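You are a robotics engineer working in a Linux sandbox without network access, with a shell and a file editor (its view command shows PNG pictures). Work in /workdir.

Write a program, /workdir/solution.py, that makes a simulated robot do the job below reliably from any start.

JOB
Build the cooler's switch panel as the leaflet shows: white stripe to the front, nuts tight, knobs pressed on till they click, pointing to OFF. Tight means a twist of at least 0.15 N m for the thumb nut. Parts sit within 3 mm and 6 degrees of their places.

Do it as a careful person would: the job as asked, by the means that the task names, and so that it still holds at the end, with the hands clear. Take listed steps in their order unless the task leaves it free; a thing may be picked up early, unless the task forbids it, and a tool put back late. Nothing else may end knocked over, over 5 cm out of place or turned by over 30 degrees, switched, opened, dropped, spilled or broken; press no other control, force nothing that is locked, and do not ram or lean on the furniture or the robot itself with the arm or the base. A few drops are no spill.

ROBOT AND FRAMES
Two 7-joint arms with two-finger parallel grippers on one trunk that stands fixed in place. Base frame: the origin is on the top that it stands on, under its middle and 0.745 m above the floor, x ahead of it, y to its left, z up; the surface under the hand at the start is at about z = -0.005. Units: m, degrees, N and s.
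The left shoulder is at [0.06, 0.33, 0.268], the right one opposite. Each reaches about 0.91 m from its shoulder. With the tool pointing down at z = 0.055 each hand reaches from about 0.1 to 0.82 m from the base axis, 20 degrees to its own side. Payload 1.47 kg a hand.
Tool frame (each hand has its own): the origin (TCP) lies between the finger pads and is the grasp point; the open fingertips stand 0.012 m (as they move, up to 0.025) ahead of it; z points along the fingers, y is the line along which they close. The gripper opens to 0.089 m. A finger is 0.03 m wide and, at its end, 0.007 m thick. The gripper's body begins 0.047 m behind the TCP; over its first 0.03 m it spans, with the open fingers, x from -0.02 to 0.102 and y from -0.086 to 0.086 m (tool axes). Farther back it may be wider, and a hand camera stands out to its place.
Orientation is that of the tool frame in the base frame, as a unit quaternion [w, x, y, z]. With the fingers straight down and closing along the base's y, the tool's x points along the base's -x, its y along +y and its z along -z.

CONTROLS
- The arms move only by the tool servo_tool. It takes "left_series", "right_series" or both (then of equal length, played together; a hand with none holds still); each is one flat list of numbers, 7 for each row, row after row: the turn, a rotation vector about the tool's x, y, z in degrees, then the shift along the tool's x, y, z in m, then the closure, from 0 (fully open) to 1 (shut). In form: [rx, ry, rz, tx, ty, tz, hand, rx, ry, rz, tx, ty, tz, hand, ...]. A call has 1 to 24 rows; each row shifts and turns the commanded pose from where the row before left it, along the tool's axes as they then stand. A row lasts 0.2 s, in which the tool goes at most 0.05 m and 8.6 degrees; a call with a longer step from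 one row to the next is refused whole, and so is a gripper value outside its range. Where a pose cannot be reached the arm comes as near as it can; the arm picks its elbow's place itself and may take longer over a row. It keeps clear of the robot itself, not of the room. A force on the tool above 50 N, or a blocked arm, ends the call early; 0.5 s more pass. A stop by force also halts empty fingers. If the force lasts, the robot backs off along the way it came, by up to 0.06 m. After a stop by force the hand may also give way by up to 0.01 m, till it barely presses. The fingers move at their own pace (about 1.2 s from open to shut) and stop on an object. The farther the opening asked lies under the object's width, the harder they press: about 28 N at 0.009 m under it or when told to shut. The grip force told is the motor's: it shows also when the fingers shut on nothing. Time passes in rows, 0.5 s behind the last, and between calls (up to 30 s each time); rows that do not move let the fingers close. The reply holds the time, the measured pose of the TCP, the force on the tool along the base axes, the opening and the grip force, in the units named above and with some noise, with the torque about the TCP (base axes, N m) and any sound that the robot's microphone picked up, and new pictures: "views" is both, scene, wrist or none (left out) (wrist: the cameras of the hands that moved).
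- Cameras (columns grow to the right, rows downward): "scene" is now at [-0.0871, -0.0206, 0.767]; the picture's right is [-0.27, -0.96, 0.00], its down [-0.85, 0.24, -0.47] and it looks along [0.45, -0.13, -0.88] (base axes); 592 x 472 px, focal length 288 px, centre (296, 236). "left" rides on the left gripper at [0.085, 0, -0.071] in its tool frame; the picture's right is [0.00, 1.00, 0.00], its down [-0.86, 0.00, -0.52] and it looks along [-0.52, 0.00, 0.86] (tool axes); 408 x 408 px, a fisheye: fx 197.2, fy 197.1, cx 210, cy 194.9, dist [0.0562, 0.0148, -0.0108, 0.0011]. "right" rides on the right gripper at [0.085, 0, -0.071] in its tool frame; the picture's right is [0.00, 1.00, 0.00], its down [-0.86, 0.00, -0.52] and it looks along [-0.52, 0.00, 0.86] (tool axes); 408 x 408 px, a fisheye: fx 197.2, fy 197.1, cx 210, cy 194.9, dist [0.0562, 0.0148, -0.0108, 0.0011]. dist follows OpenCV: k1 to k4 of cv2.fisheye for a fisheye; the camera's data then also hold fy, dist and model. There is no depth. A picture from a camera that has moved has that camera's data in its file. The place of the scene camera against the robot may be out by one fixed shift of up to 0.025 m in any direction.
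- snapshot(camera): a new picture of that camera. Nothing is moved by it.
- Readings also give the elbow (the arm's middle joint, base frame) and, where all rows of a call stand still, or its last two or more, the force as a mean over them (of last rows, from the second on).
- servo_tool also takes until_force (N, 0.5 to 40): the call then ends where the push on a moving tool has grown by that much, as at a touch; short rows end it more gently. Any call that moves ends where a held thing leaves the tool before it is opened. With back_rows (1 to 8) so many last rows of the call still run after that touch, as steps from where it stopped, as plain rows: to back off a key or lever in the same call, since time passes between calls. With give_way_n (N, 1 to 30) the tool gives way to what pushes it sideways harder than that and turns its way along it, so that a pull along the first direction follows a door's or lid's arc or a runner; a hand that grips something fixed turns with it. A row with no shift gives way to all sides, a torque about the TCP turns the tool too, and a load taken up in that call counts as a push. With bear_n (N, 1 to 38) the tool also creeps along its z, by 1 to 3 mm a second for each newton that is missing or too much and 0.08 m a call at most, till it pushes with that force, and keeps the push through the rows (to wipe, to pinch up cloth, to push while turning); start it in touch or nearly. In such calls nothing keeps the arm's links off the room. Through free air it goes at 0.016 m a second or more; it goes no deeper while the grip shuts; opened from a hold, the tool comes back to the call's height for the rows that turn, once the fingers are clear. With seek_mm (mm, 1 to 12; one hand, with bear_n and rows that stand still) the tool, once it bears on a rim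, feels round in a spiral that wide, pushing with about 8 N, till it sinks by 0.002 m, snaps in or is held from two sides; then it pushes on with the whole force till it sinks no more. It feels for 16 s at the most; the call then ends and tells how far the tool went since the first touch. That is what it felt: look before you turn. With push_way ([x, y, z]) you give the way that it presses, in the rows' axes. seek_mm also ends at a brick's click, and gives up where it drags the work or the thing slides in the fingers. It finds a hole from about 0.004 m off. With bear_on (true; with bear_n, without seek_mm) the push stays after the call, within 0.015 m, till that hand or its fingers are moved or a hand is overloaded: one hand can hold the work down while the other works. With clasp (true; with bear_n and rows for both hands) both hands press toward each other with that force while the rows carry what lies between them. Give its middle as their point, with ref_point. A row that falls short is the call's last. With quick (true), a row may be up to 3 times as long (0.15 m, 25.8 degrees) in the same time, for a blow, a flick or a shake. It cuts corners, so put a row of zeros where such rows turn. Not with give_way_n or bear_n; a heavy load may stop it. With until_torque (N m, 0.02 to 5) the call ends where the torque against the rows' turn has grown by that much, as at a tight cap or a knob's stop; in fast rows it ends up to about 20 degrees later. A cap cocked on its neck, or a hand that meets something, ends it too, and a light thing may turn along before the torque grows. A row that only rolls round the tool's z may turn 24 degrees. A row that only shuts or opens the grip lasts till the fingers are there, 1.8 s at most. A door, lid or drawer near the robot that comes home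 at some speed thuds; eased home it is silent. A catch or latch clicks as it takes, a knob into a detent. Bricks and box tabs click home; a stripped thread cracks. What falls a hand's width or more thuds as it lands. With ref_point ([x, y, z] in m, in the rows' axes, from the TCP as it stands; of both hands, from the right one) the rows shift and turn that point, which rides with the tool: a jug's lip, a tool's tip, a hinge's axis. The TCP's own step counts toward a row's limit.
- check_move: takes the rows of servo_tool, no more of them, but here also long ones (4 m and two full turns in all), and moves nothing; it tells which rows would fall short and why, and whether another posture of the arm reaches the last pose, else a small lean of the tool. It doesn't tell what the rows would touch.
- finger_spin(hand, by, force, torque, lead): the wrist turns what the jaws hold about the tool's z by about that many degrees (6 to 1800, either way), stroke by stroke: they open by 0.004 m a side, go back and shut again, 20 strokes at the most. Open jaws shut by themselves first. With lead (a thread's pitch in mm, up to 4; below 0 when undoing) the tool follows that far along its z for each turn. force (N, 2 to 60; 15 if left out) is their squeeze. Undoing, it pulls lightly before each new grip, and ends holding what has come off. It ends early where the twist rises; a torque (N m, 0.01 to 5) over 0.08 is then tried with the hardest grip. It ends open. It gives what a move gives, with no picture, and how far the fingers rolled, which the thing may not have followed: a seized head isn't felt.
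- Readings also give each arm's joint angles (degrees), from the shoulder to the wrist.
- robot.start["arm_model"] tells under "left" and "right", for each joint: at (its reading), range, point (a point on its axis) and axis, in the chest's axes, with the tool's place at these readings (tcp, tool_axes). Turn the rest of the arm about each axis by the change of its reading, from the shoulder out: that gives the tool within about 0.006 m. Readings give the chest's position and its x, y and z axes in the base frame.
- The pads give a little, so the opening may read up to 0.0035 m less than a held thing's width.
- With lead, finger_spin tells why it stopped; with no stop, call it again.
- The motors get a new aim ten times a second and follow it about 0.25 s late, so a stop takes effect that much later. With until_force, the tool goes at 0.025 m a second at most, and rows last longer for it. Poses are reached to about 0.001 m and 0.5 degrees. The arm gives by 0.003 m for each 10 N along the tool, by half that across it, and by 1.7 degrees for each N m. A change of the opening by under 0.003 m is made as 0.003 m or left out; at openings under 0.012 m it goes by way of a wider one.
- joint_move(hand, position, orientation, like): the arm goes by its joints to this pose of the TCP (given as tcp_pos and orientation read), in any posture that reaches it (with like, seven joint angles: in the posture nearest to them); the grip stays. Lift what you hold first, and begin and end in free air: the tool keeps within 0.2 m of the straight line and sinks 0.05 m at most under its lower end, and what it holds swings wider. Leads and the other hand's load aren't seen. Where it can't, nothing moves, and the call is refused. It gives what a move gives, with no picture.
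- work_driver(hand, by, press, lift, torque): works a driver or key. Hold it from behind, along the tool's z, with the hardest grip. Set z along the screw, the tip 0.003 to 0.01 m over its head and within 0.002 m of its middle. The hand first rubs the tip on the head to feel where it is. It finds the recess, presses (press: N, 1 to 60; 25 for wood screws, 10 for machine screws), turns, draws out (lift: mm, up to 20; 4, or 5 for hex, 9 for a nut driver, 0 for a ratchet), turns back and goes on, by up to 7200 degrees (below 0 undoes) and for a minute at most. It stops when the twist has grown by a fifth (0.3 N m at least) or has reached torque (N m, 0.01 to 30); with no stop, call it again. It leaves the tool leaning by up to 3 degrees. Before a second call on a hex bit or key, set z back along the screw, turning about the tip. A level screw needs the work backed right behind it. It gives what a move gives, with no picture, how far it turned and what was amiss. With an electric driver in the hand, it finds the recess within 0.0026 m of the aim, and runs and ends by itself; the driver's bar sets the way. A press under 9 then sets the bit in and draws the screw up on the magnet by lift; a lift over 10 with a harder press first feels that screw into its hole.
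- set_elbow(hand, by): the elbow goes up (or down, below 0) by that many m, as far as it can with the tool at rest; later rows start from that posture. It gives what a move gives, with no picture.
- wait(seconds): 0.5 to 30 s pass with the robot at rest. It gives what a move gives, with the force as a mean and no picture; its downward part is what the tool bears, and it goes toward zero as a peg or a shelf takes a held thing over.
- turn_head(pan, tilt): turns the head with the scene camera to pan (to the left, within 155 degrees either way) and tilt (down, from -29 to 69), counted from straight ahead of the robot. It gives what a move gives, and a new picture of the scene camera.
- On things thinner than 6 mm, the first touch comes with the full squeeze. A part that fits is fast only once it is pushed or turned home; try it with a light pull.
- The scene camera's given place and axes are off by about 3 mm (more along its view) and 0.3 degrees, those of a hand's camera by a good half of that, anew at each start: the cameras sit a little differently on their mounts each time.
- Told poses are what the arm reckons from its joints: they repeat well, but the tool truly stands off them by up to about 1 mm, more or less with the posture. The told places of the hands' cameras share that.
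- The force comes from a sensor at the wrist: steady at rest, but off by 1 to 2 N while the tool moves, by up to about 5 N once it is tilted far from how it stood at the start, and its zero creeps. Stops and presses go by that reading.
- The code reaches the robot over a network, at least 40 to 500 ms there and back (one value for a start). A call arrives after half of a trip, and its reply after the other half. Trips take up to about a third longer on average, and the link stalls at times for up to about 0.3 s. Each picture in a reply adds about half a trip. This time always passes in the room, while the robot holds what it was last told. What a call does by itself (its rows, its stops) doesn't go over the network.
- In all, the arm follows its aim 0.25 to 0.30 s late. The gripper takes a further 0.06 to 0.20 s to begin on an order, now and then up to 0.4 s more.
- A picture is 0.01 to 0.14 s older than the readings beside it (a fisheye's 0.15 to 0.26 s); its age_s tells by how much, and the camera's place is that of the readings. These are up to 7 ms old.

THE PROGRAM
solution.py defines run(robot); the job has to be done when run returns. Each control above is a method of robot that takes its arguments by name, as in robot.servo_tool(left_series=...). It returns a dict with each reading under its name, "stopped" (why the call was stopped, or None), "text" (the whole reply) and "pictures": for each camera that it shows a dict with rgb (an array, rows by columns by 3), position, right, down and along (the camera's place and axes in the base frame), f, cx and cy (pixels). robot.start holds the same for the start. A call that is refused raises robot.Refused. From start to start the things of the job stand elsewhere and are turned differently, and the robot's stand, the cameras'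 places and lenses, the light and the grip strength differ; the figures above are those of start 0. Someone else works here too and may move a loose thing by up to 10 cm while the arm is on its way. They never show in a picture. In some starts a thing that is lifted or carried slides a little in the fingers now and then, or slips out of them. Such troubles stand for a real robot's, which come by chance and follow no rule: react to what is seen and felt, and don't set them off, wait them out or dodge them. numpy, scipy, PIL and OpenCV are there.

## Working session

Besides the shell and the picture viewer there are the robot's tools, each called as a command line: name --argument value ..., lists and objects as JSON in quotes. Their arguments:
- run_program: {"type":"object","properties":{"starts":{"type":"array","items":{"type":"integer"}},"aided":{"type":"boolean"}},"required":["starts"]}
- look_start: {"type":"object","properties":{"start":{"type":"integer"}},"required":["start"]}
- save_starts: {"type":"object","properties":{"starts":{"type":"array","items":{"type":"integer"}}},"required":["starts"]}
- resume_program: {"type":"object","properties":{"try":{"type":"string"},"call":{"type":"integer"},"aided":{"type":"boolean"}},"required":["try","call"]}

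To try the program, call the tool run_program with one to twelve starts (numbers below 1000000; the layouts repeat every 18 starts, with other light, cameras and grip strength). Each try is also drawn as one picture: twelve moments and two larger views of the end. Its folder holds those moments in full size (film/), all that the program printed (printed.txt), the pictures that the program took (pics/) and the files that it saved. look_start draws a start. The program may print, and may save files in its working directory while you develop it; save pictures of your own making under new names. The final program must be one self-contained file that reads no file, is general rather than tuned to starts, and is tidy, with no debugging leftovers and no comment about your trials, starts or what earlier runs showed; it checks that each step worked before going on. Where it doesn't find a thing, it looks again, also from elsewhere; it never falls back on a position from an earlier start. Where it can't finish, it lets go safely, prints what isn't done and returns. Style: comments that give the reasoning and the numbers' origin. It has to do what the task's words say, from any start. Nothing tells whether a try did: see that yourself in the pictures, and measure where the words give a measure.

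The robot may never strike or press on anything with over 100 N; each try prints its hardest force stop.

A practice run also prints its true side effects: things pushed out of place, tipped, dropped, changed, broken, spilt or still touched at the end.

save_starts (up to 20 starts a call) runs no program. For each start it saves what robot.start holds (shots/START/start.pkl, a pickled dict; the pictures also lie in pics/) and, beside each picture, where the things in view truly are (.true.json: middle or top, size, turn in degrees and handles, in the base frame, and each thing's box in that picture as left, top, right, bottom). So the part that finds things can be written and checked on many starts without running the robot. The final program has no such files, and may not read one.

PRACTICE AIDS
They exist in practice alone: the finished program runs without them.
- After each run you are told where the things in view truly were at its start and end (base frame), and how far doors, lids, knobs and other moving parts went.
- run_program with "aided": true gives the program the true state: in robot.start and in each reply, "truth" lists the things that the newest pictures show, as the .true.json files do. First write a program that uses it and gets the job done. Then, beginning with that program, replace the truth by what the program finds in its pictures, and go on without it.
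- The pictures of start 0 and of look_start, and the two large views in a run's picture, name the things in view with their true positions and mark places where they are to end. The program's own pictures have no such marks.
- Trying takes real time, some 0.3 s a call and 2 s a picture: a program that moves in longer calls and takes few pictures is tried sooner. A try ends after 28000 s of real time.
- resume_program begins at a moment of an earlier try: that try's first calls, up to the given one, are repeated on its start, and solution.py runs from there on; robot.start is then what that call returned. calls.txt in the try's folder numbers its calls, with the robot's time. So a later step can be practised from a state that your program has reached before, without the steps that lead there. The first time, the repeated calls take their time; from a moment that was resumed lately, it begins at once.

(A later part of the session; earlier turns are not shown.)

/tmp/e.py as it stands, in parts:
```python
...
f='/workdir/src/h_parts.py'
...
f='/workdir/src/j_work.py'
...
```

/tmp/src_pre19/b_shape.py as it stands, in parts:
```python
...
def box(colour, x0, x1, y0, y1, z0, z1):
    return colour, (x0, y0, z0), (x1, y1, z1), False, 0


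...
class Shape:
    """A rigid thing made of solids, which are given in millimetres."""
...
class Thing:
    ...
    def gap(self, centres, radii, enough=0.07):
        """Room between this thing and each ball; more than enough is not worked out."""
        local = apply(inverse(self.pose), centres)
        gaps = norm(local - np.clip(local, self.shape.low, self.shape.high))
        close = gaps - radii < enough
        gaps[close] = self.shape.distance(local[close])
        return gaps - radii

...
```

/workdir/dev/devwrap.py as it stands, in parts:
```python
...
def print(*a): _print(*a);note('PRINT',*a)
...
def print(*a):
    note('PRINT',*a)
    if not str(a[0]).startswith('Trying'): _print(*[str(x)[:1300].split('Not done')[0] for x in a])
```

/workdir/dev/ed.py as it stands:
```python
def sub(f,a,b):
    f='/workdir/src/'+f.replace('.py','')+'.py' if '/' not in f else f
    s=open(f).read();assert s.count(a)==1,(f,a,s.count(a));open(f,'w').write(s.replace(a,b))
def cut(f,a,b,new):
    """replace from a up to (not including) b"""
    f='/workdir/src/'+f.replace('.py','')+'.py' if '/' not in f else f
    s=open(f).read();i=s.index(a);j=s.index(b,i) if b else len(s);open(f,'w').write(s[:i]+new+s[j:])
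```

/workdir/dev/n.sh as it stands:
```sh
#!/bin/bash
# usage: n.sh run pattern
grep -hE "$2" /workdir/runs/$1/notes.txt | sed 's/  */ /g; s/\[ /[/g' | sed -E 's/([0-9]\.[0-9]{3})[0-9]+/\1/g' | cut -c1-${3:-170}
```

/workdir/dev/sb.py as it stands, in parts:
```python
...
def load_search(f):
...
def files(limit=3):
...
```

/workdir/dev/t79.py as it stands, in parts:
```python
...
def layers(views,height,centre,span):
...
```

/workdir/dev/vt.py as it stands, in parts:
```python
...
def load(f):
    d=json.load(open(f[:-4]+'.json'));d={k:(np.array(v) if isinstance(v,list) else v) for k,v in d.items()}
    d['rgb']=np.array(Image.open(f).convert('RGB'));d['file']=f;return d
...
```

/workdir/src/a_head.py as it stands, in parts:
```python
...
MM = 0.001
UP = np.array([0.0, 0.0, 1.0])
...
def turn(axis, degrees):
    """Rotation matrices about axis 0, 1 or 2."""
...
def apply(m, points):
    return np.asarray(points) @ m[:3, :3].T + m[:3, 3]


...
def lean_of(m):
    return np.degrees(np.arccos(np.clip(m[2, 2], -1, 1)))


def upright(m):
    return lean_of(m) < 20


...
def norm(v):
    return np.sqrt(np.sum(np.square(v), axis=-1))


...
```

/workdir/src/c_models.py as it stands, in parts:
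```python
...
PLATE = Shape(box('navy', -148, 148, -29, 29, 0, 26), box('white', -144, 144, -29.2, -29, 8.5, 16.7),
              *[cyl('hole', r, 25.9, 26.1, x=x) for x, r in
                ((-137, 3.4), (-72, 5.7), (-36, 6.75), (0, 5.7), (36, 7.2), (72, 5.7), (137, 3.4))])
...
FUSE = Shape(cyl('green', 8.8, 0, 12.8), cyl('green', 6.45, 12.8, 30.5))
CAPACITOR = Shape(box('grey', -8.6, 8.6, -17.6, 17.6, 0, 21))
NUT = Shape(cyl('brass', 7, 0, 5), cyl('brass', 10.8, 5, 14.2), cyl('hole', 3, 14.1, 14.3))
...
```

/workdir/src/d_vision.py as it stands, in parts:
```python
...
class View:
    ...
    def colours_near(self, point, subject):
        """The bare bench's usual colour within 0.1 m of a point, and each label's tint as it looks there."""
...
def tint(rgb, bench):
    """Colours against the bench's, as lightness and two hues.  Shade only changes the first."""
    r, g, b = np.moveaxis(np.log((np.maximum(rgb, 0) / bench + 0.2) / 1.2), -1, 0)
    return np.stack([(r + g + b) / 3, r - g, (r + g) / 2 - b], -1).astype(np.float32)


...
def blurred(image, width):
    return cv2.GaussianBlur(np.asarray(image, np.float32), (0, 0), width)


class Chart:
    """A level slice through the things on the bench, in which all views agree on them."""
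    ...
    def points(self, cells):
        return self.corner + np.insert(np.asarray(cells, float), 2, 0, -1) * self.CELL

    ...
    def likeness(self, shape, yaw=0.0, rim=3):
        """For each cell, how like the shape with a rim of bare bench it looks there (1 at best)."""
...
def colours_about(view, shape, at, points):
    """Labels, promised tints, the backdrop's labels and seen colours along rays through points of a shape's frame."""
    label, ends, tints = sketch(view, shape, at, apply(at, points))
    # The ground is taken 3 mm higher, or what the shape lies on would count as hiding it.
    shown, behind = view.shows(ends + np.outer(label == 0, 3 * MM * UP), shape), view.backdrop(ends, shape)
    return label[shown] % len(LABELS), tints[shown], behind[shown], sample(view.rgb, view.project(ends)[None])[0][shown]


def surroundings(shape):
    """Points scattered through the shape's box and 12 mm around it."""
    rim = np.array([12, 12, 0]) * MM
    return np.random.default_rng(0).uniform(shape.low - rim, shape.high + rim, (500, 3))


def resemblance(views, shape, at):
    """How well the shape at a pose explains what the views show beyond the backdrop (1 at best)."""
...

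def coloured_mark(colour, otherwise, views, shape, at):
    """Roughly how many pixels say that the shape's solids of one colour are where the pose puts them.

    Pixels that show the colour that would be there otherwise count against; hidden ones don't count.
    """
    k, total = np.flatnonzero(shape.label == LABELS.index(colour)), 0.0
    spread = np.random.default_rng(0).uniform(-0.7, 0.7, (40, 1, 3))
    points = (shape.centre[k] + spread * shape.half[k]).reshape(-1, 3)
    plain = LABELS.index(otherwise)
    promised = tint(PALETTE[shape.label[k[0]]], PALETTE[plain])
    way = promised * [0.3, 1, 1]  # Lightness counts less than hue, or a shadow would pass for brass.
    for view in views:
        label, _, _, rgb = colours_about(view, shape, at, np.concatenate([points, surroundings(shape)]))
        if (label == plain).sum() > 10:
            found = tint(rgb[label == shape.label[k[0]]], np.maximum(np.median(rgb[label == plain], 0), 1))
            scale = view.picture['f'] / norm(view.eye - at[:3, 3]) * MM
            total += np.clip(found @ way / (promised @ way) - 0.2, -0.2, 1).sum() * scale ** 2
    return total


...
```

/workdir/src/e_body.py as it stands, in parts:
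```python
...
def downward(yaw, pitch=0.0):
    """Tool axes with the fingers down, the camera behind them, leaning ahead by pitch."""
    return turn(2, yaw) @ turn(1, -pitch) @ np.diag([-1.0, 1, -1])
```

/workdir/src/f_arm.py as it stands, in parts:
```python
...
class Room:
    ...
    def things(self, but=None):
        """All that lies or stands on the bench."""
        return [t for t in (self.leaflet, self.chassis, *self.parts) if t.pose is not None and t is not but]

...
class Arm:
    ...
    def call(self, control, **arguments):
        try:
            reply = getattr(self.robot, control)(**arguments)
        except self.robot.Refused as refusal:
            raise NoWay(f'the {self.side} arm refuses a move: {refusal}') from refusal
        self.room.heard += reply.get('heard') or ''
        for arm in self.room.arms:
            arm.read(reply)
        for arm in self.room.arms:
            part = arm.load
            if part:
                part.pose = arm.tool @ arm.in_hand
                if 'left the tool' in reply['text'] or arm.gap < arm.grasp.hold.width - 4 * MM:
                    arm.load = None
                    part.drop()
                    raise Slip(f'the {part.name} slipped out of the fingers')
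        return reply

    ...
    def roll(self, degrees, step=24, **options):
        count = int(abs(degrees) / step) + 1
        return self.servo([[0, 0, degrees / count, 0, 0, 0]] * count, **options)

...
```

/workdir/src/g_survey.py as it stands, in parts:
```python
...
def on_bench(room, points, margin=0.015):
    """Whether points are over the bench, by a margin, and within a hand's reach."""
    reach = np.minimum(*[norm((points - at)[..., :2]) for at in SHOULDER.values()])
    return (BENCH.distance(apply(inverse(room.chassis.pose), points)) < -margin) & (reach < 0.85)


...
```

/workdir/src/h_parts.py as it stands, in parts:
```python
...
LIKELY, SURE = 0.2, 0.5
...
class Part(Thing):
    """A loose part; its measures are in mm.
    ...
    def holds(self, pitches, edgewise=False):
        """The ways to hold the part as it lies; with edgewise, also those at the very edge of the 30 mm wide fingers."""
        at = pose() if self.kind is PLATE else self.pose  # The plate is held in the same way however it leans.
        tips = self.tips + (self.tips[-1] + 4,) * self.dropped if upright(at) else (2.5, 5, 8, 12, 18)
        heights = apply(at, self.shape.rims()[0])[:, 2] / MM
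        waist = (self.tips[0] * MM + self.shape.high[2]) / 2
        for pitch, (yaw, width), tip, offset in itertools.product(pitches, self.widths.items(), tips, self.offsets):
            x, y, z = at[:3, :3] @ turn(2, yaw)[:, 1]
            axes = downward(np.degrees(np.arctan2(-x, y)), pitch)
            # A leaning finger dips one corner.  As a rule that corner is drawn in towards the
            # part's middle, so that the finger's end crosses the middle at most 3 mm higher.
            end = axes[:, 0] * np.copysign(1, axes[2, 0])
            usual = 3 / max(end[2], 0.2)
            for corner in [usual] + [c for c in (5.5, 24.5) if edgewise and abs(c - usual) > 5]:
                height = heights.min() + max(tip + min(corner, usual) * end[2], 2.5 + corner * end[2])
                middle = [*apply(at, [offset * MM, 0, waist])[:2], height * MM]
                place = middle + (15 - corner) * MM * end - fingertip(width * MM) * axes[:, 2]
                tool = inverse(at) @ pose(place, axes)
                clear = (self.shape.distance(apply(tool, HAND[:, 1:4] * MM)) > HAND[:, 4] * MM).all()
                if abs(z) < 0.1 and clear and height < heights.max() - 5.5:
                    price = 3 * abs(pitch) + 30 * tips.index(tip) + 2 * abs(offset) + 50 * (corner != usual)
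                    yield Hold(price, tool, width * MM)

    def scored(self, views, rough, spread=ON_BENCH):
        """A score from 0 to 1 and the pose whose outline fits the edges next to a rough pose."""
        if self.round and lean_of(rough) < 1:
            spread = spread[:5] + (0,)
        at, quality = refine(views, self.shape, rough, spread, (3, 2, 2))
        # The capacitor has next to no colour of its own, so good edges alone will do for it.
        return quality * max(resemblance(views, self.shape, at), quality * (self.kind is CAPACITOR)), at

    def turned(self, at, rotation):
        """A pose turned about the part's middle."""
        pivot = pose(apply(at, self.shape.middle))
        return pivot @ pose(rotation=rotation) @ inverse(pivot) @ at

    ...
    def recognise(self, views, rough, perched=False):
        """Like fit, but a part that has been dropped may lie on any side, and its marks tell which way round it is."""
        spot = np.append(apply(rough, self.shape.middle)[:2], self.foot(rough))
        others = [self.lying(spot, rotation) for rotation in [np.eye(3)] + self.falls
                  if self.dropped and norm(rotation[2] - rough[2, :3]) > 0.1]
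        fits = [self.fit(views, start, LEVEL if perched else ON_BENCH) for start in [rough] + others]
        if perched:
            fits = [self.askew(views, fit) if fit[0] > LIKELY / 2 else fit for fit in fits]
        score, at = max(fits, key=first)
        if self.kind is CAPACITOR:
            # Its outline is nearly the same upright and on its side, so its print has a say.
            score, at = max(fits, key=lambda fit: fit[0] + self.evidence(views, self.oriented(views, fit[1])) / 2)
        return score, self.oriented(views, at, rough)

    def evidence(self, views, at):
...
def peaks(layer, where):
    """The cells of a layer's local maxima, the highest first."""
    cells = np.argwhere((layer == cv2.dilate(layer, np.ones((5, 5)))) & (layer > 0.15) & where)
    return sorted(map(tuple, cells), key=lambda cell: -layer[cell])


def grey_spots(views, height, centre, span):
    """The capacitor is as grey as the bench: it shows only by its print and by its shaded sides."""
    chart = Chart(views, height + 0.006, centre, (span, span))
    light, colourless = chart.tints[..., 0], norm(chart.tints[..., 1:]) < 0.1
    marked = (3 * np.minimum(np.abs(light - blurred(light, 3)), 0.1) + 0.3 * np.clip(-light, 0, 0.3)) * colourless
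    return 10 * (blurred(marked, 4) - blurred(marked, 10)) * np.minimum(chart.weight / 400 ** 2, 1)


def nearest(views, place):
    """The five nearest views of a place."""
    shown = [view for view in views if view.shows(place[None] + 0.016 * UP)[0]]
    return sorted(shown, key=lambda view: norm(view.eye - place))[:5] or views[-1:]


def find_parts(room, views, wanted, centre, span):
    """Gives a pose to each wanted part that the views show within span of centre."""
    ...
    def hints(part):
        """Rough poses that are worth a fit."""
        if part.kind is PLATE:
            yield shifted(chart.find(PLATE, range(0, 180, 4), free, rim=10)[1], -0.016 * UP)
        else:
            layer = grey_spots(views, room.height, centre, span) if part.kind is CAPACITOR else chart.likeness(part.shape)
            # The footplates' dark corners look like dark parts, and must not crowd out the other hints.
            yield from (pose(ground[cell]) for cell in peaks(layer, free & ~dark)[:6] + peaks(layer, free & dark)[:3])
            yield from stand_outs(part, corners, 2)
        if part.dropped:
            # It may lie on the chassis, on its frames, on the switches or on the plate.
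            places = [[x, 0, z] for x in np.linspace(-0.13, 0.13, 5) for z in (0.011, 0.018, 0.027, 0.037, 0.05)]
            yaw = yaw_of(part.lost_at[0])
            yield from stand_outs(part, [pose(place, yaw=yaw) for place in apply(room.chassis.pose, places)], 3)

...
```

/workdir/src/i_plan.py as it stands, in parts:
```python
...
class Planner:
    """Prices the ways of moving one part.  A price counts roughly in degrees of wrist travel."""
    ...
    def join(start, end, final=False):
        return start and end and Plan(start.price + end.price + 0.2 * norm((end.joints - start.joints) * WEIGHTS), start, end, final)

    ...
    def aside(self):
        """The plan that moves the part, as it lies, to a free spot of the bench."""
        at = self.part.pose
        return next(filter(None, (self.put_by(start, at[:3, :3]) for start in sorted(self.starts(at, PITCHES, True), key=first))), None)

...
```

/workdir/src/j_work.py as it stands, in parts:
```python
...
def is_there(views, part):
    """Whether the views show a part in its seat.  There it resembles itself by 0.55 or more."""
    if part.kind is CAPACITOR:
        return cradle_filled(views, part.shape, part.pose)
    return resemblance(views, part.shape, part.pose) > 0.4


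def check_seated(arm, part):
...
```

```bash
cd /workdir/dev && cat > t84.py <<'EOF'
import pickle,numpy as np,collections
res=pickle.load(open('/tmp/t83.pkl','rb'))
def d(c): return f"s{c['s']:.2f} q{c['q']:.2f} r{c['r']:.2f} n{sum(c['n'])} L{c['g'][0]:.2f} H{c['g'][1]:.2f} e{c['e']:.2f} o{c['off']:.1f} {'F' if c['flat'] else 'P'}{'' if c['ok'] else ' NO'}"
def ev(m,f,show=False):
    C=collections.Counter()
    for r in res:
        if r['m']!=m: continue
        c=None;b=0.2
        for x in r['rec']:
            if x['ok'] and f(x,r)>b: c,b=x,f(x,r)
            if b>0.5: break
        kind='none' if c is None else 'ok' if c['d']<0.012 else 'WRONG';C[r['f'][5]+str(int(r['inside']))+kind]+=1
        if show and (kind=='WRONG' or kind=='none' and r['inside']):
            good=[x for x in r['rec'] if x['d']<0.012];print(r['f'][5:10],r['f'][16:-4],int(r['inside']),'|',c and d(c),'| true',good and d(max(good,key=lambda x:x['s'])))
    print(m,dict(sorted(C.items())))
if __name__=='__main__':
    for m in ('plain','both'):
        ev(m,lambda c,r:c['s'],m=='both')
        for k in 'SV':
            T=[max([x for x in r['rec'] if x['d']<0.012],key=lambda x:x['s']) for r in res if r['m']==m and r['f'][5]==k and any(x['d']<0.012 for x in r['rec'])]
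            F=[x for r in res if r['m']==m and r['f'][5]==k for x in r['rec'] if x['d']>0.025 and x['ok'] and x['s']>0.2]
            P=lambda A,f:np.percentile([f(x) for x in A],[0,10,50,90,100]).round(2)
            for n,A in (('true',T),('false',F)):
                if A: print(' ',k,n,len(A),'s',P(A,lambda x:x['s']),'L',P(A,lambda x:x['g'][0]),'H',P(A,lambda x:x['g'][1]),'n',P(A,lambda x:sum(x['n'])).astype(int))
        print('  time',np.mean([r['dt'] for r in res if r['m']==m]))
EOF
python t84.py
```

```text
plain {'S0WRONG': 8, 'S0none': 4, 'S1WRONG': 7, 'S1none': 2, 'S1ok': 23, 'V1WRONG': 4, 'V1none': 1, 'V1ok': 27}
  S true 29 s [0.22 0.35 0.5  0.71 0.72] L [-0.27 -0.18 -0.09  0.04  0.12] H [0.01 0.02 0.03 0.04 0.09] n [137 190 287 363 450]
  S false 50 s [0.2  0.21 0.28 0.47 0.74] L [-0.76 -0.49 -0.18  0.01  0.24] H [0.01 0.02 0.13 0.56 0.9 ] n [ 22  45 147 218 305]
  V true 28 s [0.31 0.42 0.53 0.76 0.91] L [-0.19 -0.14 -0.09 -0.04 -0.  ] H [0.01 0.01 0.02 0.02 0.03] n [250 283 370 414 433]
  V false 40 s [0.2  0.21 0.25 0.37 0.67] L [-0.68 -0.52 -0.1  -0.01  0.27] H [0.02 0.03 0.08 0.25 0.37] n [ 13  54 141 263 349]
  time 31.963663151389675
S/021 70_0408 1 | s0.32 q0.55 r0.11 n380 L-0.51 H0.16 e0.00 o0.1 P | true []
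S/022 86_0452 0 | s0.45 q0.52 r0.09 n87 L-0.82 H0.05 e0.02 o0.9 F | true []
S/024 106_0215 0 | s0.25 q0.47 r0.41 n36 L-0.03 H0.18 e0.00 o0.1 F | true []
S/024 106_0223 0 | s0.27 q0.48 r0.36 n171 L0.07 H0.17 e-0.01 o0.5 F | true []
S/024 107_0199 1 | None | true []
S/024 107_0210 0 | s0.31 q0.50 r0.59 n279 L-0.11 H0.03 e0.00 o1.1 F | true []
S/024 109_0291 0 | s0.28 q0.43 r0.67 n249 L-0.04 H0.03 e0.18 o0.6 F | true []
S/025 106_0190 0 | s0.32 q0.52 r-0.01 n125 L-0.56 H0.07 e0.00 o0.5 F | true []
S/025 106_0198 0 | s0.39 q0.64 r-0.06 n324 L0.00 H0.16 e0.02 o0.1 P | true []
S/026 112_0265 1 | s0.46 q0.40 r-0.01 n57 L-0.24 H0.02 e0.00 o1.2 F | true s0.43 q0.65 r0.59 n516 L-0.12 H0.04 e0.40 o0.3 F
S/026 113_0255 1 | s0.84 q0.78 r0.10 n36 L0.09 H0.56 e0.00 o1.0 F | true s0.48 q0.68 r0.53 n553 L-0.08 H0.04 e0.31 o0.0 P
S/026 114_0230 1 | s0.43 q0.53 r0.80 n168 L-0.13 H0.05 e0.00 o0.1 P | true []
S/026 115_0310 1 | s0.47 q0.58 r0.14 n201 L-0.50 H0.61 e0.00 o0.7 F | true s0.46 q0.66 r0.56 n585 L-0.09 H0.05 e0.43 o0.5 F
S/026 117_0216 1 | s0.44 q0.58 r0.06 n51 L-0.03 H0.05 e-0.01 o1.3 F | true []
V/020 60_0000 1 | s0.37 q0.62 r-0.00 n57 L-0.27 H0.02 e0.00 o0.4 F | true []
V/021 70_0000 1 | s0.24 q0.43 r0.17 n126 L-0.48 H0.02 e-0.00 o0.6 F | true []
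V/022 84_0000 1 | None | true []
V/024 106_0000 1 | s0.23 q0.48 r0.11 n200 L-0.33 H0.05 e0.00 o0.3 F | true []
both {'S0WRONG': 7, 'S0none': 4, 'S0ok': 1, 'S1WRONG': 6, 'S1none': 1, 'S1ok': 25, 'V1WRONG': 3, 'V1none': 1, 'V1ok': 28}
  S true 29 s [0.28 0.39 0.54 0.68 0.8 ] L [-0.23 -0.2  -0.12  0.01  0.13] H [0.01 0.02 0.03 0.05 0.06] n [184 241 453 571 633]
  S false 41 s [0.21 0.22 0.27 0.47 0.84] L [-0.82 -0.5  -0.15  0.    0.13] H [0.02 0.03 0.18 0.56 0.61] n [ 18  36 171 315 422]
  V true 28 s [0.42 0.48 0.59 0.8  0.86] L [-0.2  -0.14 -0.1  -0.05 -0.  ] H [0.01 0.01 0.02 0.02 0.03] n [208 249 333 398 457]
  V false 28 s [0.2  0.21 0.23 0.43 0.51] L [-0.53 -0.48 -0.32 -0.05  0.08] H [0.02 0.02 0.04 0.14 0.37] n [  8  66 176 290 359]
  time 39.077411224967555
```

```bash
cd /workdir/dev && for r in 020_start60 021_start70 022_start84 024_start106; do ./n.sh $r "found capac" | head -1; done; cat > t85.py <<'EOF'
from sb import *
from t79 import layers
from multiprocessing import Pool
def one(f):
    room,V,p,k,t=load_search(f);centre,span=k['at'][:3,3],k['radius']+0.04
    if t is None: return f,None
    Ls,c6,chart=layers(V,room.height,centre,span)
    ground = chart.points(np.stack(np.indices(chart.weight.shape), -1)) - 0.016 * UP
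    free = (chart.weight > 1) & on_bench(room, ground)
    for thing in room.body + room.things(): free &= thing.gap(ground + 3 * MM * UP, 0.006, 0) > 0
    dark = np.any([footplate.gap(ground, 0.01, 0) < 0 for footplate in room.footplates], 0)
    light, colourless = c6.tints[..., 0], norm(c6.tints[..., 1:]) < 0.1
    def fin(x): return 10*(blurred(x,4)-blurred(x,10))*np.minimum(c6.weight/400**2,1)
    e=3*np.minimum(np.abs(light-blurred(light,3)),0.1)*colourless;dk=np.clip(-light,0,0.3)*colourless
    m=cv2.erode(np.uint8(free&~dark),np.ones((3,3)))
    Ls={'old':fin(dk),'new':fin(e+0.3*dk),'1':fin(e+dk),'m.3':fin((e+0.3*dk)*m),'m1':fin((e+dk)*m),'em+d':fin(e*m+0.5*dk)};out={}
    for n,l in Ls.items():
        pk=peaks(l,free&~dark);r=[(i,l[c],norm((ground[c]-t['centre'])[:2])) for i,c in enumerate(pk) if norm((ground[c]-t['centre'])[:2])<0.021]
        out[n]=r[0] if r else (99,0,0)
    return f,out
if __name__=='__main__':
    with Pool(2) as P: res=P.map(one,sorted(glob.glob('/tmp/V/*')),1)
    print(list(res[0][1]))
    for f,o in res:
        if not o or max(x[0] for x in o.values())>1: print(f[7:10],f[16:-9],o and ' | '.join(f'{i:2d} {v:.2f} {d*1000:2.0f}' for i,v,d in o.values()))
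EOF
python t85.py
```

```text
[78/232#32] found capacitor 1.028 <[277.8 98.9 -10.7] y66.8 l0.0>
[32/142#20] found capacitor 0.620 <[602.2 263.9 -5. ] y28.9 l0.0> T[-0.2 0.1 1.0 y179.1 l0]
[42/170#24] found capacitor 0.662 <[593.7 366.5 -7.5] y-21.6 l0.0> T[0.3 -1.5 1.5 y-0.4 l0]
[42/96#19] found capacitor 0.776 <[853.4 117.3 -1.2] y-42.2 l0.0> T[-251.4 146.7 0.2 y-109.8 l0]
['old', 'new', '1', 'm.3', 'm1', 'em+d']
020 60  0 1.40  5 |  6 1.16 14 |  0 2.10 10 |  0 1.27 14 |  0 2.27 10 |  0 1.51 12
020 62  2 1.08  3 |  3 1.09  6 |  0 1.84  6 |  0 1.16  7 |  0 1.96  7 |  0 1.34  7
020 66  2 1.15 10 |  0 1.32 12 |  0 2.10 12 |  0 1.36 12 |  0 2.16 12 |  0 1.57 12
020 68  2 1.07  7 |  1 1.21  6 |  1 1.95  6 |  0 1.31  7 |  0 2.08  7 |  0 1.51  7
020 69  0 1.40  5 |  5 1.17  6 |  0 2.14  6 |  0 1.21 10 |  0 2.19  8 |  0 1.47  8
021 69  0 1.40  5 |  3 1.17  6 |  0 2.14  6 |  0 1.21  8 |  0 2.20  8 |  0 1.47  8
021 70  2 1.06  2 |  8 0.86  7 |  1 1.56  3 |  0 0.97  6 |  0 1.74  4 |  0 1.14  6
021 71  2 1.11  4 |  5 0.94 10 |  3 1.70 10 |  0 1.11 10 |  0 1.91 10 |  0 1.31 10
021 73  2 1.11  5 |  7 0.92  9 |  5 1.68  8 |  0 1.15  8 |  0 2.02  8 |  0 1.34  8
021 75  1 1.02 17 | 99 0.00  0 |  1 1.77 19 | 99 0.00  0 |  0 1.79 19 | 99 0.00  0
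021 78  0 1.32  5 |  3 1.19  6 |  0 2.10  3 |  0 1.30  6 |  0 2.25  6 |  0 1.55  6
021 79  0 1.37  4 |  2 1.09  7 |  0 2.04  4 |  0 1.01 11 |  0 1.80  3 |  0 1.31  9
022 80  0 1.10 12 |  2 1.10  8 |  0 1.87  8 |  0 1.16  8 |  0 1.98  8 |  0 1.35  8
022 82  0 1.53  4 |  2 1.07  8 |  0 2.14  4 |  0 1.08  9 |  0 2.13  9 |  0 1.37  7
022 84  1 1.16  4 |  6 0.95 11 |  1 1.74 11 |  0 0.98 11 |  0 1.79  8 |  0 1.20 11
022 85  0 1.24  4 |  5 1.04  2 |  0 1.90  1 |  0 1.11  5 |  0 2.00  4 |  0 1.33  4
022 86  2 1.17 10 |  1 1.29  7 |  0 2.10  7 |  0 1.40  6 |  0 2.24  7 |  0 1.62  7
022 88  0 1.15  9 |  5 0.98 10 |  0 1.76  9 |  0 1.01 10 |  0 1.81  9 |  0 1.22 10
022 89  1 1.04  9 |  6 0.85  6 |  3 1.55  6 |  2 0.98  6 |  0 1.72  6 |  1 1.17  6
022 91  4 0.99 10 |  0 1.17  7 |  0 1.84  7 |  0 1.21  7 |  0 1.89  7 |  0 1.40  7
024 104  0 1.27  8 |  4 1.19  8 |  0 2.08  8 |  0 1.32  8 |  0 2.23  8 |  0 1.56  8
024 105  0 1.24  3 |  4 1.01  9 |  0 1.86  6 |  0 1.08 11 |  0 1.92  9 |  0 1.30  9
024 106  3 0.95  2 | 14 0.81 11 |  6 1.41  7 |  3 0.90 11 |  2 1.56  4 |  3 1.06  7
024 107  1 1.07 15 | 12 0.74  1 |  3 1.42  6 |  2 0.92  7 |  0 1.65  9 |  2 1.09  6
024 110  0 1.31  5 |  2 1.05 11 |  0 1.95  8 |  0 1.05 11 |  0 1.95  8 |  0 1.30 11
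024 111  0 1.27 11 |  2 1.21 13 |  0 2.09 13 |  0 1.22 13 |  0 2.10 13 |  0 1.47 13
026 112  0 1.22  8 |  2 1.11  8 |  0 1.97  8 |  1 1.15  8 |  0 2.03  8 |  1 1.38  8
026 115  0 1.38  4 |  2 1.11 12 |  0 2.03 12 |  0 1.08 15 |  0 1.84 11 |  0 1.35 13
026 119  3 0.87 10 |  1 1.07  8 |  1 1.66  8 |  0 1.37  8 |  0 2.14  8 |  0 1.46  8
```

```bash
cd /workdir/dev && cat > e.py <<'EOF'
from ed import *
f='h_parts'
cut(f,"def grey_spots(","def nearest(",'''def grey_spots(chart, bare):
    """The capacitor is as grey as the bare bench: it shows only by its print and by its shaded sides."""
    light = chart.tints[..., 0]
    where = (norm(chart.tints[..., 1:]) < 0.1) * cv2.erode(np.uint8(bare), np.ones((3, 3)))
    marked = (3 * np.minimum(np.abs(light - blurred(light, 3)), 0.1) + np.clip(-light, 0, 0.3)) * where
    return 10 * (blurred(marked, 4) - blurred(marked, 10)) * np.minimum(chart.weight / 400 ** 2, 1)


''')
sub(f,"""            layer = grey_spots(views, room.height, centre, span) if part.kind is CAPACITOR else chart.likeness(part.shape)
""","""            if part.kind is CAPACITOR:
                layer = grey_spots(Chart(views, room.height + 0.006, centre, (span, span)), free & ~dark)
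            else:
                layer = chart.likeness(part.shape)
""")
sub('c_models',"CAPACITOR = Shape(box('grey', -8.6, 8.6, -17.6, 17.6, 0, 21))","""# On its long sides the capacitor has two lines of print, which blur to pale bands.
CAPACITOR = Shape(box('grey', -8.6, 8.6, -17.6, 17.6, 0, 21),
                  box('cream', -8.7, 8.7, -11, 11, 11, 18), box('cream', -8.7, 8.7, -13, 13, 3.4, 7.4))""")
sub('d_vision',"def coloured_mark(",'''def greyness(views, shape, at):
    """The share of a shape's pixels that are neither coloured nor black.  A few far ones don't convince."""
    grey, total = 0.0, 40.0
    for view in views:
        label, promised, _, rgb = colours_about(view, shape, at, surroundings(shape))
        off = (tint(rgb, view.colours_near(apply(at, shape.middle), shape)[0]) - promised)[label > 0]
        scale = view.picture['f'] / norm(view.eye - at[:3, 3]) * MM
        grey += scale ** 2 * np.sum((off[:, 0] > -0.45) & (norm(off[:, 1:]) < 0.11))
        total += scale ** 2 * len(off)
    return grey / total


def coloured_mark(''')
EOF
python e.py; cat > t86.py <<'EOF'
from sb import *
from multiprocessing import Pool
res=[r for r in pickle.load(open('/tmp/t83.pkl','rb')) if r['m']=='both']
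def one(r):
    room,V,p,k,t=load_search(r['f'])
    for c in r['rec']: c['G']=greyness(nearest(V,c['at'][:3,3]),p.shape,c['at'])
    return r
with Pool(2) as P: res=P.map(one,res,1)
pickle.dump(res,open('/tmp/t86.pkl','wb'))
EOF
python t86.py; cat > t87.py <<'EOF'
import t84,pickle,numpy as np
t84.res=res=pickle.load(open('/tmp/t86.pkl','rb'));d0=t84.d;t84.d=lambda c:d0(c)+f" G{c['G']:.2f}"
for k in 'SV':
    T=[max([x for x in r['rec'] if x['d']<0.012],key=lambda x:x['s']) for r in res if r['f'][5]==k and any(x['d']<0.012 for x in r['rec'])]
    print(k,'G',np.sort([x['G'] for x in T]).round(2)[:10],'q',np.sort([x['q'] for x in T]).round(2)[:8],'r',np.sort([x['r'] for x in T]).round(2)[:8])
t84.ev('both',lambda c,r:c['s']*c['G'])
t84.ev('both',lambda c,r:c['q']*c['r']*min(1,c['G']/0.75))
t84.ev('both',lambda c,r:c['s']*min(1,c['G']/0.75),True)
EOF
python t87.py
```

```text
S G [0.64 0.64 0.66 0.66 0.7  0.75 0.75 0.76 0.79 0.8 ] q [0.53 0.57 0.58 0.61 0.62 0.62 0.65 0.65] r [0.13 0.16 0.16 0.23 0.33 0.33 0.34 0.38]
V G [0.64 0.68 0.7  0.71 0.74 0.74 0.75 0.76 0.76 0.76] q [0.65 0.66 0.67 0.69 0.7  0.72 0.72 0.73] r [0.34 0.34 0.36 0.39 0.41 0.41 0.42 0.43]
both {'S0WRONG': 2, 'S0none': 9, 'S0ok': 1, 'S1WRONG': 2, 'S1none': 2, 'S1ok': 28, 'V1none': 4, 'V1ok': 28}
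both {'S0WRONG': 2, 'S0none': 9, 'S0ok': 1, 'S1WRONG': 2, 'S1none': 7, 'S1ok': 23, 'V1none': 4, 'V1ok': 28}
S/021 70_0408 1 | None | true []
S/024 107_0199 1 | None | true []
S/024 107_0210 0 | s0.31 q0.50 r0.59 n279 L-0.11 H0.03 e0.00 o1.1 F G0.84 | true []
S/024 109_0291 0 | s0.28 q0.43 r0.67 n249 L-0.04 H0.03 e0.18 o0.6 F G0.72 | true []
S/026 114_0230 1 | s0.41 q0.55 r0.91 n311 L-0.10 H0.03 e0.00 o0.1 P G0.68 | true []
S/026 117_0216 1 | s0.33 q0.43 r0.71 n231 L-0.25 H0.02 e0.24 o1.1 F G0.76 | true []
V/020 60_0000 1 | None | true []
V/021 70_0000 1 | None | true []
V/022 84_0000 1 | None | true []
V/024 106_0000 1 | None | true []
both {'S0WRONG': 2, 'S0none': 9, 'S0ok': 1, 'S1WRONG': 2, 'S1none': 2, 'S1ok': 28, 'V1none': 4, 'V1ok': 28}
```

```bash
cd /workdir/dev && cat > e.py <<'EOF'
from ed import *
f='h_parts'
sub(f,"""        # The capacitor has next to no colour of its own, so good edges alone will do for it.
        return quality * max(resemblance(views, self.shape, at), quality * (self.kind is CAPACITOR)), at
""","""        if self.kind is CAPACITOR:
            # It has no colour of its own, so its edges count twice.  About 0.8 of its pixels look grey.
            return quality ** 2 * greyness(views, self.shape, at) / 0.8, at
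        return quality * resemblance(views, self.shape, at), at
""")
sub(f,"""            axes = downward(np.degrees(np.arctan2(-x, y)), pitch)
""","""            # A part that lies askew is wider between the fingers, till they square it up.
            skew = abs(z) if abs(z) > 0.1 else 0
            if skew > 0.7 * self.perched:
                continue
            axes, width = downward(np.degrees(np.arctan2(-x, y)), pitch), width + 20 * skew
""")
sub(f,"""                if abs(z) < 0.1 and clear and height < heights.max() - 5.5:
                    price = 3 * abs(pitch) + 30 * tips.index(tip) + 2 * abs(offset) + 50 * (corner != usual)
""","""                if clear and height < heights.max() - 5.5:
                    price = 3 * abs(pitch) + 30 * tips.index(tip) + 2 * abs(offset) + 50 * (corner != usual) + 400 * skew
""")
sub('f_arm',"arm.gap < arm.grasp.hold.width - 4 * MM:","arm.gap < arm.grasp.hold.width / (1 + part.perched) - 4 * MM:")
EOF
python e.py; cat > t88.py <<'EOF'
from sb import *
from multiprocessing import Pool
def one(f):
    room,V,p,k,t=load_search(f);p.dropped='/V/' not in f;t0=time.time();N=[];lib.note=lambda *a:N.append(a)
    find_parts(room,V,[p],k['at'][:3,3],k['radius']+0.04)
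    inside=t is not None and np.abs(np.array(t['centre'])-k['at'][:3,3])[:2].max()<k['radius']+0.02
    if p.pose is None: return f,inside,'none',0,0,0,time.time()-t0,''
    d=norm(t['centre']-p.middle) if t else 9;dt=time.time()-t0;plan=''
    if p.perched and d<0.012: pl=Planner(room,p).aside();plan=f'P {pl and round(pl.price)}'
    return f,inside,'ok' if d<0.012 else 'WRONG',N[-1][2],d*1000,(t and t.get('tilt'),round(lean_of(p.pose))),dt,plan
if __name__=='__main__':
    F,idx=files(2);F=[f for f in F if idx[f][0]=='capacitor']+sorted(glob.glob('/tmp/V/*'))
    with Pool(2) as P: res=P.map(one,F,1)
    for r in res:
        if r[0][5]=='S' and (r[1] or r[2]!='none') or r[0][5]=='V' and (r[2]!='ok' or r[3]<0.4): print(r[0][5:10],r[0][16:-4],int(r[1]),r[2],f'{r[3]:.2f} d{r[4]:.0f}',r[5],f'{r[6]:.0f}s',r[7])
    print(collections.Counter(r[0][5]+r[2] for r in res))
EOF
export OMP_NUM_THREADS=1 OPENBLAS_NUM_THREADS=1; time python t88.py
```

```text
Still running in the background as job /tmp/bash_jobs.1000/d6d8c27f6449 (pid 14794).
```

```bash
cat /tmp/bash_jobs.1000/d6d8c27f6449/stdout /tmp/bash_jobs.1000/d6d8c27f6449/stderr
```

```text
S/021 69_0344 0 ok 0.51 d1 (90, 0) 5s 
S/021 70_0408 1 ok 0.36 d1 (0, 9) 49s P 56
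S/021 77_0301 1 ok 0.53 d1 (0, 180) 6s 
S/022 80_0491 1 ok 0.74 d1 (90, 90) 5s 
S/022 81_0294 1 ok 0.62 d2 (90, 90) 5s 
S/022 83_0447 1 ok 0.54 d2 (63, 65) 52s P 134
S/022 83_0477 1 ok 0.62 d1 (90, 90) 6s 
S/023 102_0220 1 ok 0.42 d2 (0, 0) 55s P 49
S/023 95_0046 1 ok 0.66 d2 (0, 0) 9s 
S/024 104_0205 1 ok 0.50 d2 (90, 90) 45s 
S/024 105_0243 1 ok 0.88 d2 (0, 0) 5s 
S/024 107_0199 1 none 0.00 d0 0 56s 
S/024 107_0210 0 ok 0.48 d2 (0, 0) 48s 
S/024 108_0240 1 ok 0.52 d2 (90, 90) 6s 
S/024 108_0333 1 ok 0.53 d1 (0, 180) 6s 
S/024 109_0283 1 ok 0.37 d6 (70, 90) 48s 
S/024 110_0215 1 ok 0.59 d2 (90, 90) 5s 
S/024 111_0234 1 ok 0.54 d2 (0, 0) 7s 
S/025 105_0233 1 ok 0.77 d2 (0, 0) 5s 
S/025 107_0205 1 ok 0.27 d2 (90, 90) 53s 
S/025 107_0240 1 ok 0.34 d2 (90, 90) 50s 
S/025 111_0207 1 ok 0.47 d1 (180, 180) 18s 
S/026 112_0235 1 ok 0.44 d4 (72, 66) 73s P None
S/026 112_0265 1 ok 0.46 d5 (88, 90) 56s 
S/026 113_0255 1 ok 0.51 d1 (60, 63) 38s P 120
S/026 114_0221 1 ok 0.56 d4 (14, 14) 34s P 144
S/026 114_0230 1 ok 0.34 d1 (14, 17) 57s P 148
S/026 115_0248 1 ok 0.55 d1 (109, 109) 58s P 276
S/026 115_0310 1 ok 0.51 d2 (90, 90) 5s 
S/026 116_0248 1 ok 0.48 d3 (13, 0) 72s 
S/026 117_0216 1 WRONG 0.30 d252 (67, 0) 52s 
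S/026 117_0227 1 ok 0.50 d1 (67, 67) 42s P 191
S/026 118_0256 1 ok 0.45 d1 (0, 5) 56s P 72
S/026 119_0214 1 ok 0.33 d1 (0, 5) 65s P 78
V/020 65_0000 1 ok 0.33 d3 (0, 0) 6s 
Counter({'Vok': 64, 'Sok': 32, 'Snone': 11, 'SWRONG': 1})

real	13m51.709s
user	27m17.624s
sys	0m7.615s
```

```bash
cd /workdir/dev && cat > t89.py <<'EOF'
from sb import *
from multiprocessing import Pool
def fit2(self, views, rough, spread):
    half = self.period // 2 if upright(rough) else 180
    yaws = [0] if self.round and upright(rough) else range(-7, 8) if self.kind is PLATE else range(-half, half, 15)
    best = self.scored(views, rough, spread)
    for way in (aim, aim_by_edges)[self.kind is CAPACITOR:]:
        gains, poses = way(views, self.shape, [self.turned(rough, turn(2, yaw)) for yaw in yaws], 0.018)
        crests = [i for i in np.argsort(-gains) if gains[i] >= max(gains[i - 1], np.roll(gains, -1)[i])]
        best = max(best, *(self.scored(views, poses[i], spread) for i in crests[:4]), key=first)
        if not LIKELY / 3 < best[0] < SURE: break
    return best
fit1=Part.fit
def one(f):
    out=[]
    for fit in (fit1,fit2):
        Part.fit=fit;room,V,p,k,t=load_search(f);t0=time.time();N=[];lib.note=lambda *a:N.append(a)
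        if t is None or np.abs(np.array(t['centre'])-k['at'][:3,3])[:2].max()>k['radius']+0.02: return
        find_parts(room,V,[p],k['at'][:3,3],k['radius']+0.04)
        out.append((0,99,99,time.time()-t0) if p.pose is None else (N[-1][2],1000*norm((t['centre']-p.middle)[:2]),abs(lean_of(p.pose)-(t.get('tilt') or 0)),time.time()-t0))
    return f,p.name,out
if __name__=='__main__':
    F,idx=files(2);F=[f for f in F if idx[f][0]!='capacitor' and '/020_' not in f]
    with Pool(2) as P: res=[r for r in P.map(one,F,1) if r]
    bad=lambda o:o[1]>6 or o[2]>15
    for f,n,o in res:
        if bad(o[0]) or bad(o[1]): print(f[7:10],f[16:-4],n[:6],' | '.join(f'{s:.2f} d{d:.0f} a{a:.0f}' for s,d,a,_ in o))
    print(len(res),[sum(bad(o[i]) for _,_,o in res) for i in (0,1)],np.mean([o for _,_,o in res],0))
EOF
export OMP_NUM_THREADS=1 OPENBLAS_NUM_THREADS=1; time python t89.py
```

```text
Still running in the background as job /tmp/bash_jobs.1000/bb9aa6f45f87 (pid 15022).
```

```bash
cat /tmp/bash_jobs.1000/bb9aa6f45f87/stdout /tmp/bash_jobs.1000/bb9aa6f45f87/stderr
```

```text
021 67_0381 fuse h 0.26 d6 a6 | 0.26 d6 a6
021 71_0072 yellow 0.47 d22 a14 | 0.46 d1 a4
021 72_0301 black  0.57 d1 a0 | 0.43 d8 a1
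021 75_0152 blue s 0.48 d1 a0 | 0.40 d8 a0
021 75_0364 pilot  0.78 d1 a48 | 0.78 d1 a48
021 75_0584 face p 0.00 d99 a99 | 0.00 d99 a99
021 75_0600 face p 0.00 d99 a99 | 0.00 d99 a99
021 78_0202 fuse h 0.66 d2 a5 | 0.51 d7 a76
022 80_0895 thumb  0.65 d3 a180 | 0.65 d3 a180
022 82_0609 thumb  0.49 d7 a90 | 0.46 d2 a0
022 85_0766 pointe 0.00 d99 a99 | 0.57 d1 a136
022 86_0246 black  0.47 d6 a27 | 0.47 d6 a27
022 87_0423 thumb  0.00 d99 a99 | 0.37 d154 a3
022 87_0437 thumb  0.00 d99 a99 | 0.00 d99 a99
022 88_0234 fuse h 0.55 d1 a0 | 0.56 d14 a55
022 91_0208 fuse h 0.21 d255 a0 | 0.21 d294 a0
025 105_0356 pilot  0.54 d2 a43 | 0.59 d1 a16
026 112_0438 face p 0.22 d72 a6 | 0.00 d99 a99
026 113_0375 face p 0.00 d99 a99 | 0.00 d99 a99
026 113_0390 face p 0.00 d99 a99 | 0.00 d99 a99
026 116_0320 face p 0.00 d99 a99 | 0.00 d99 a99
026 116_0334 face p 0.00 d99 a99 | 0.00 d99 a99
026 118_0343 face p 0.00 d99 a99 | 0.00 d99 a99
026 118_0358 face p 0.00 d99 a99 | 0.00 d99 a99
026 119_0355 face p 0.00 d99 a99 | 0.00 d99 a99
129 [np.int64(21), np.int64(23)] [[ 0.5188 12.8917 12.7282 12.5399]
 [ 0.5207 13.1081 13.007  15.7371]]

real	30m29.625s
user	59m47.704s
sys	0m7.657s
```

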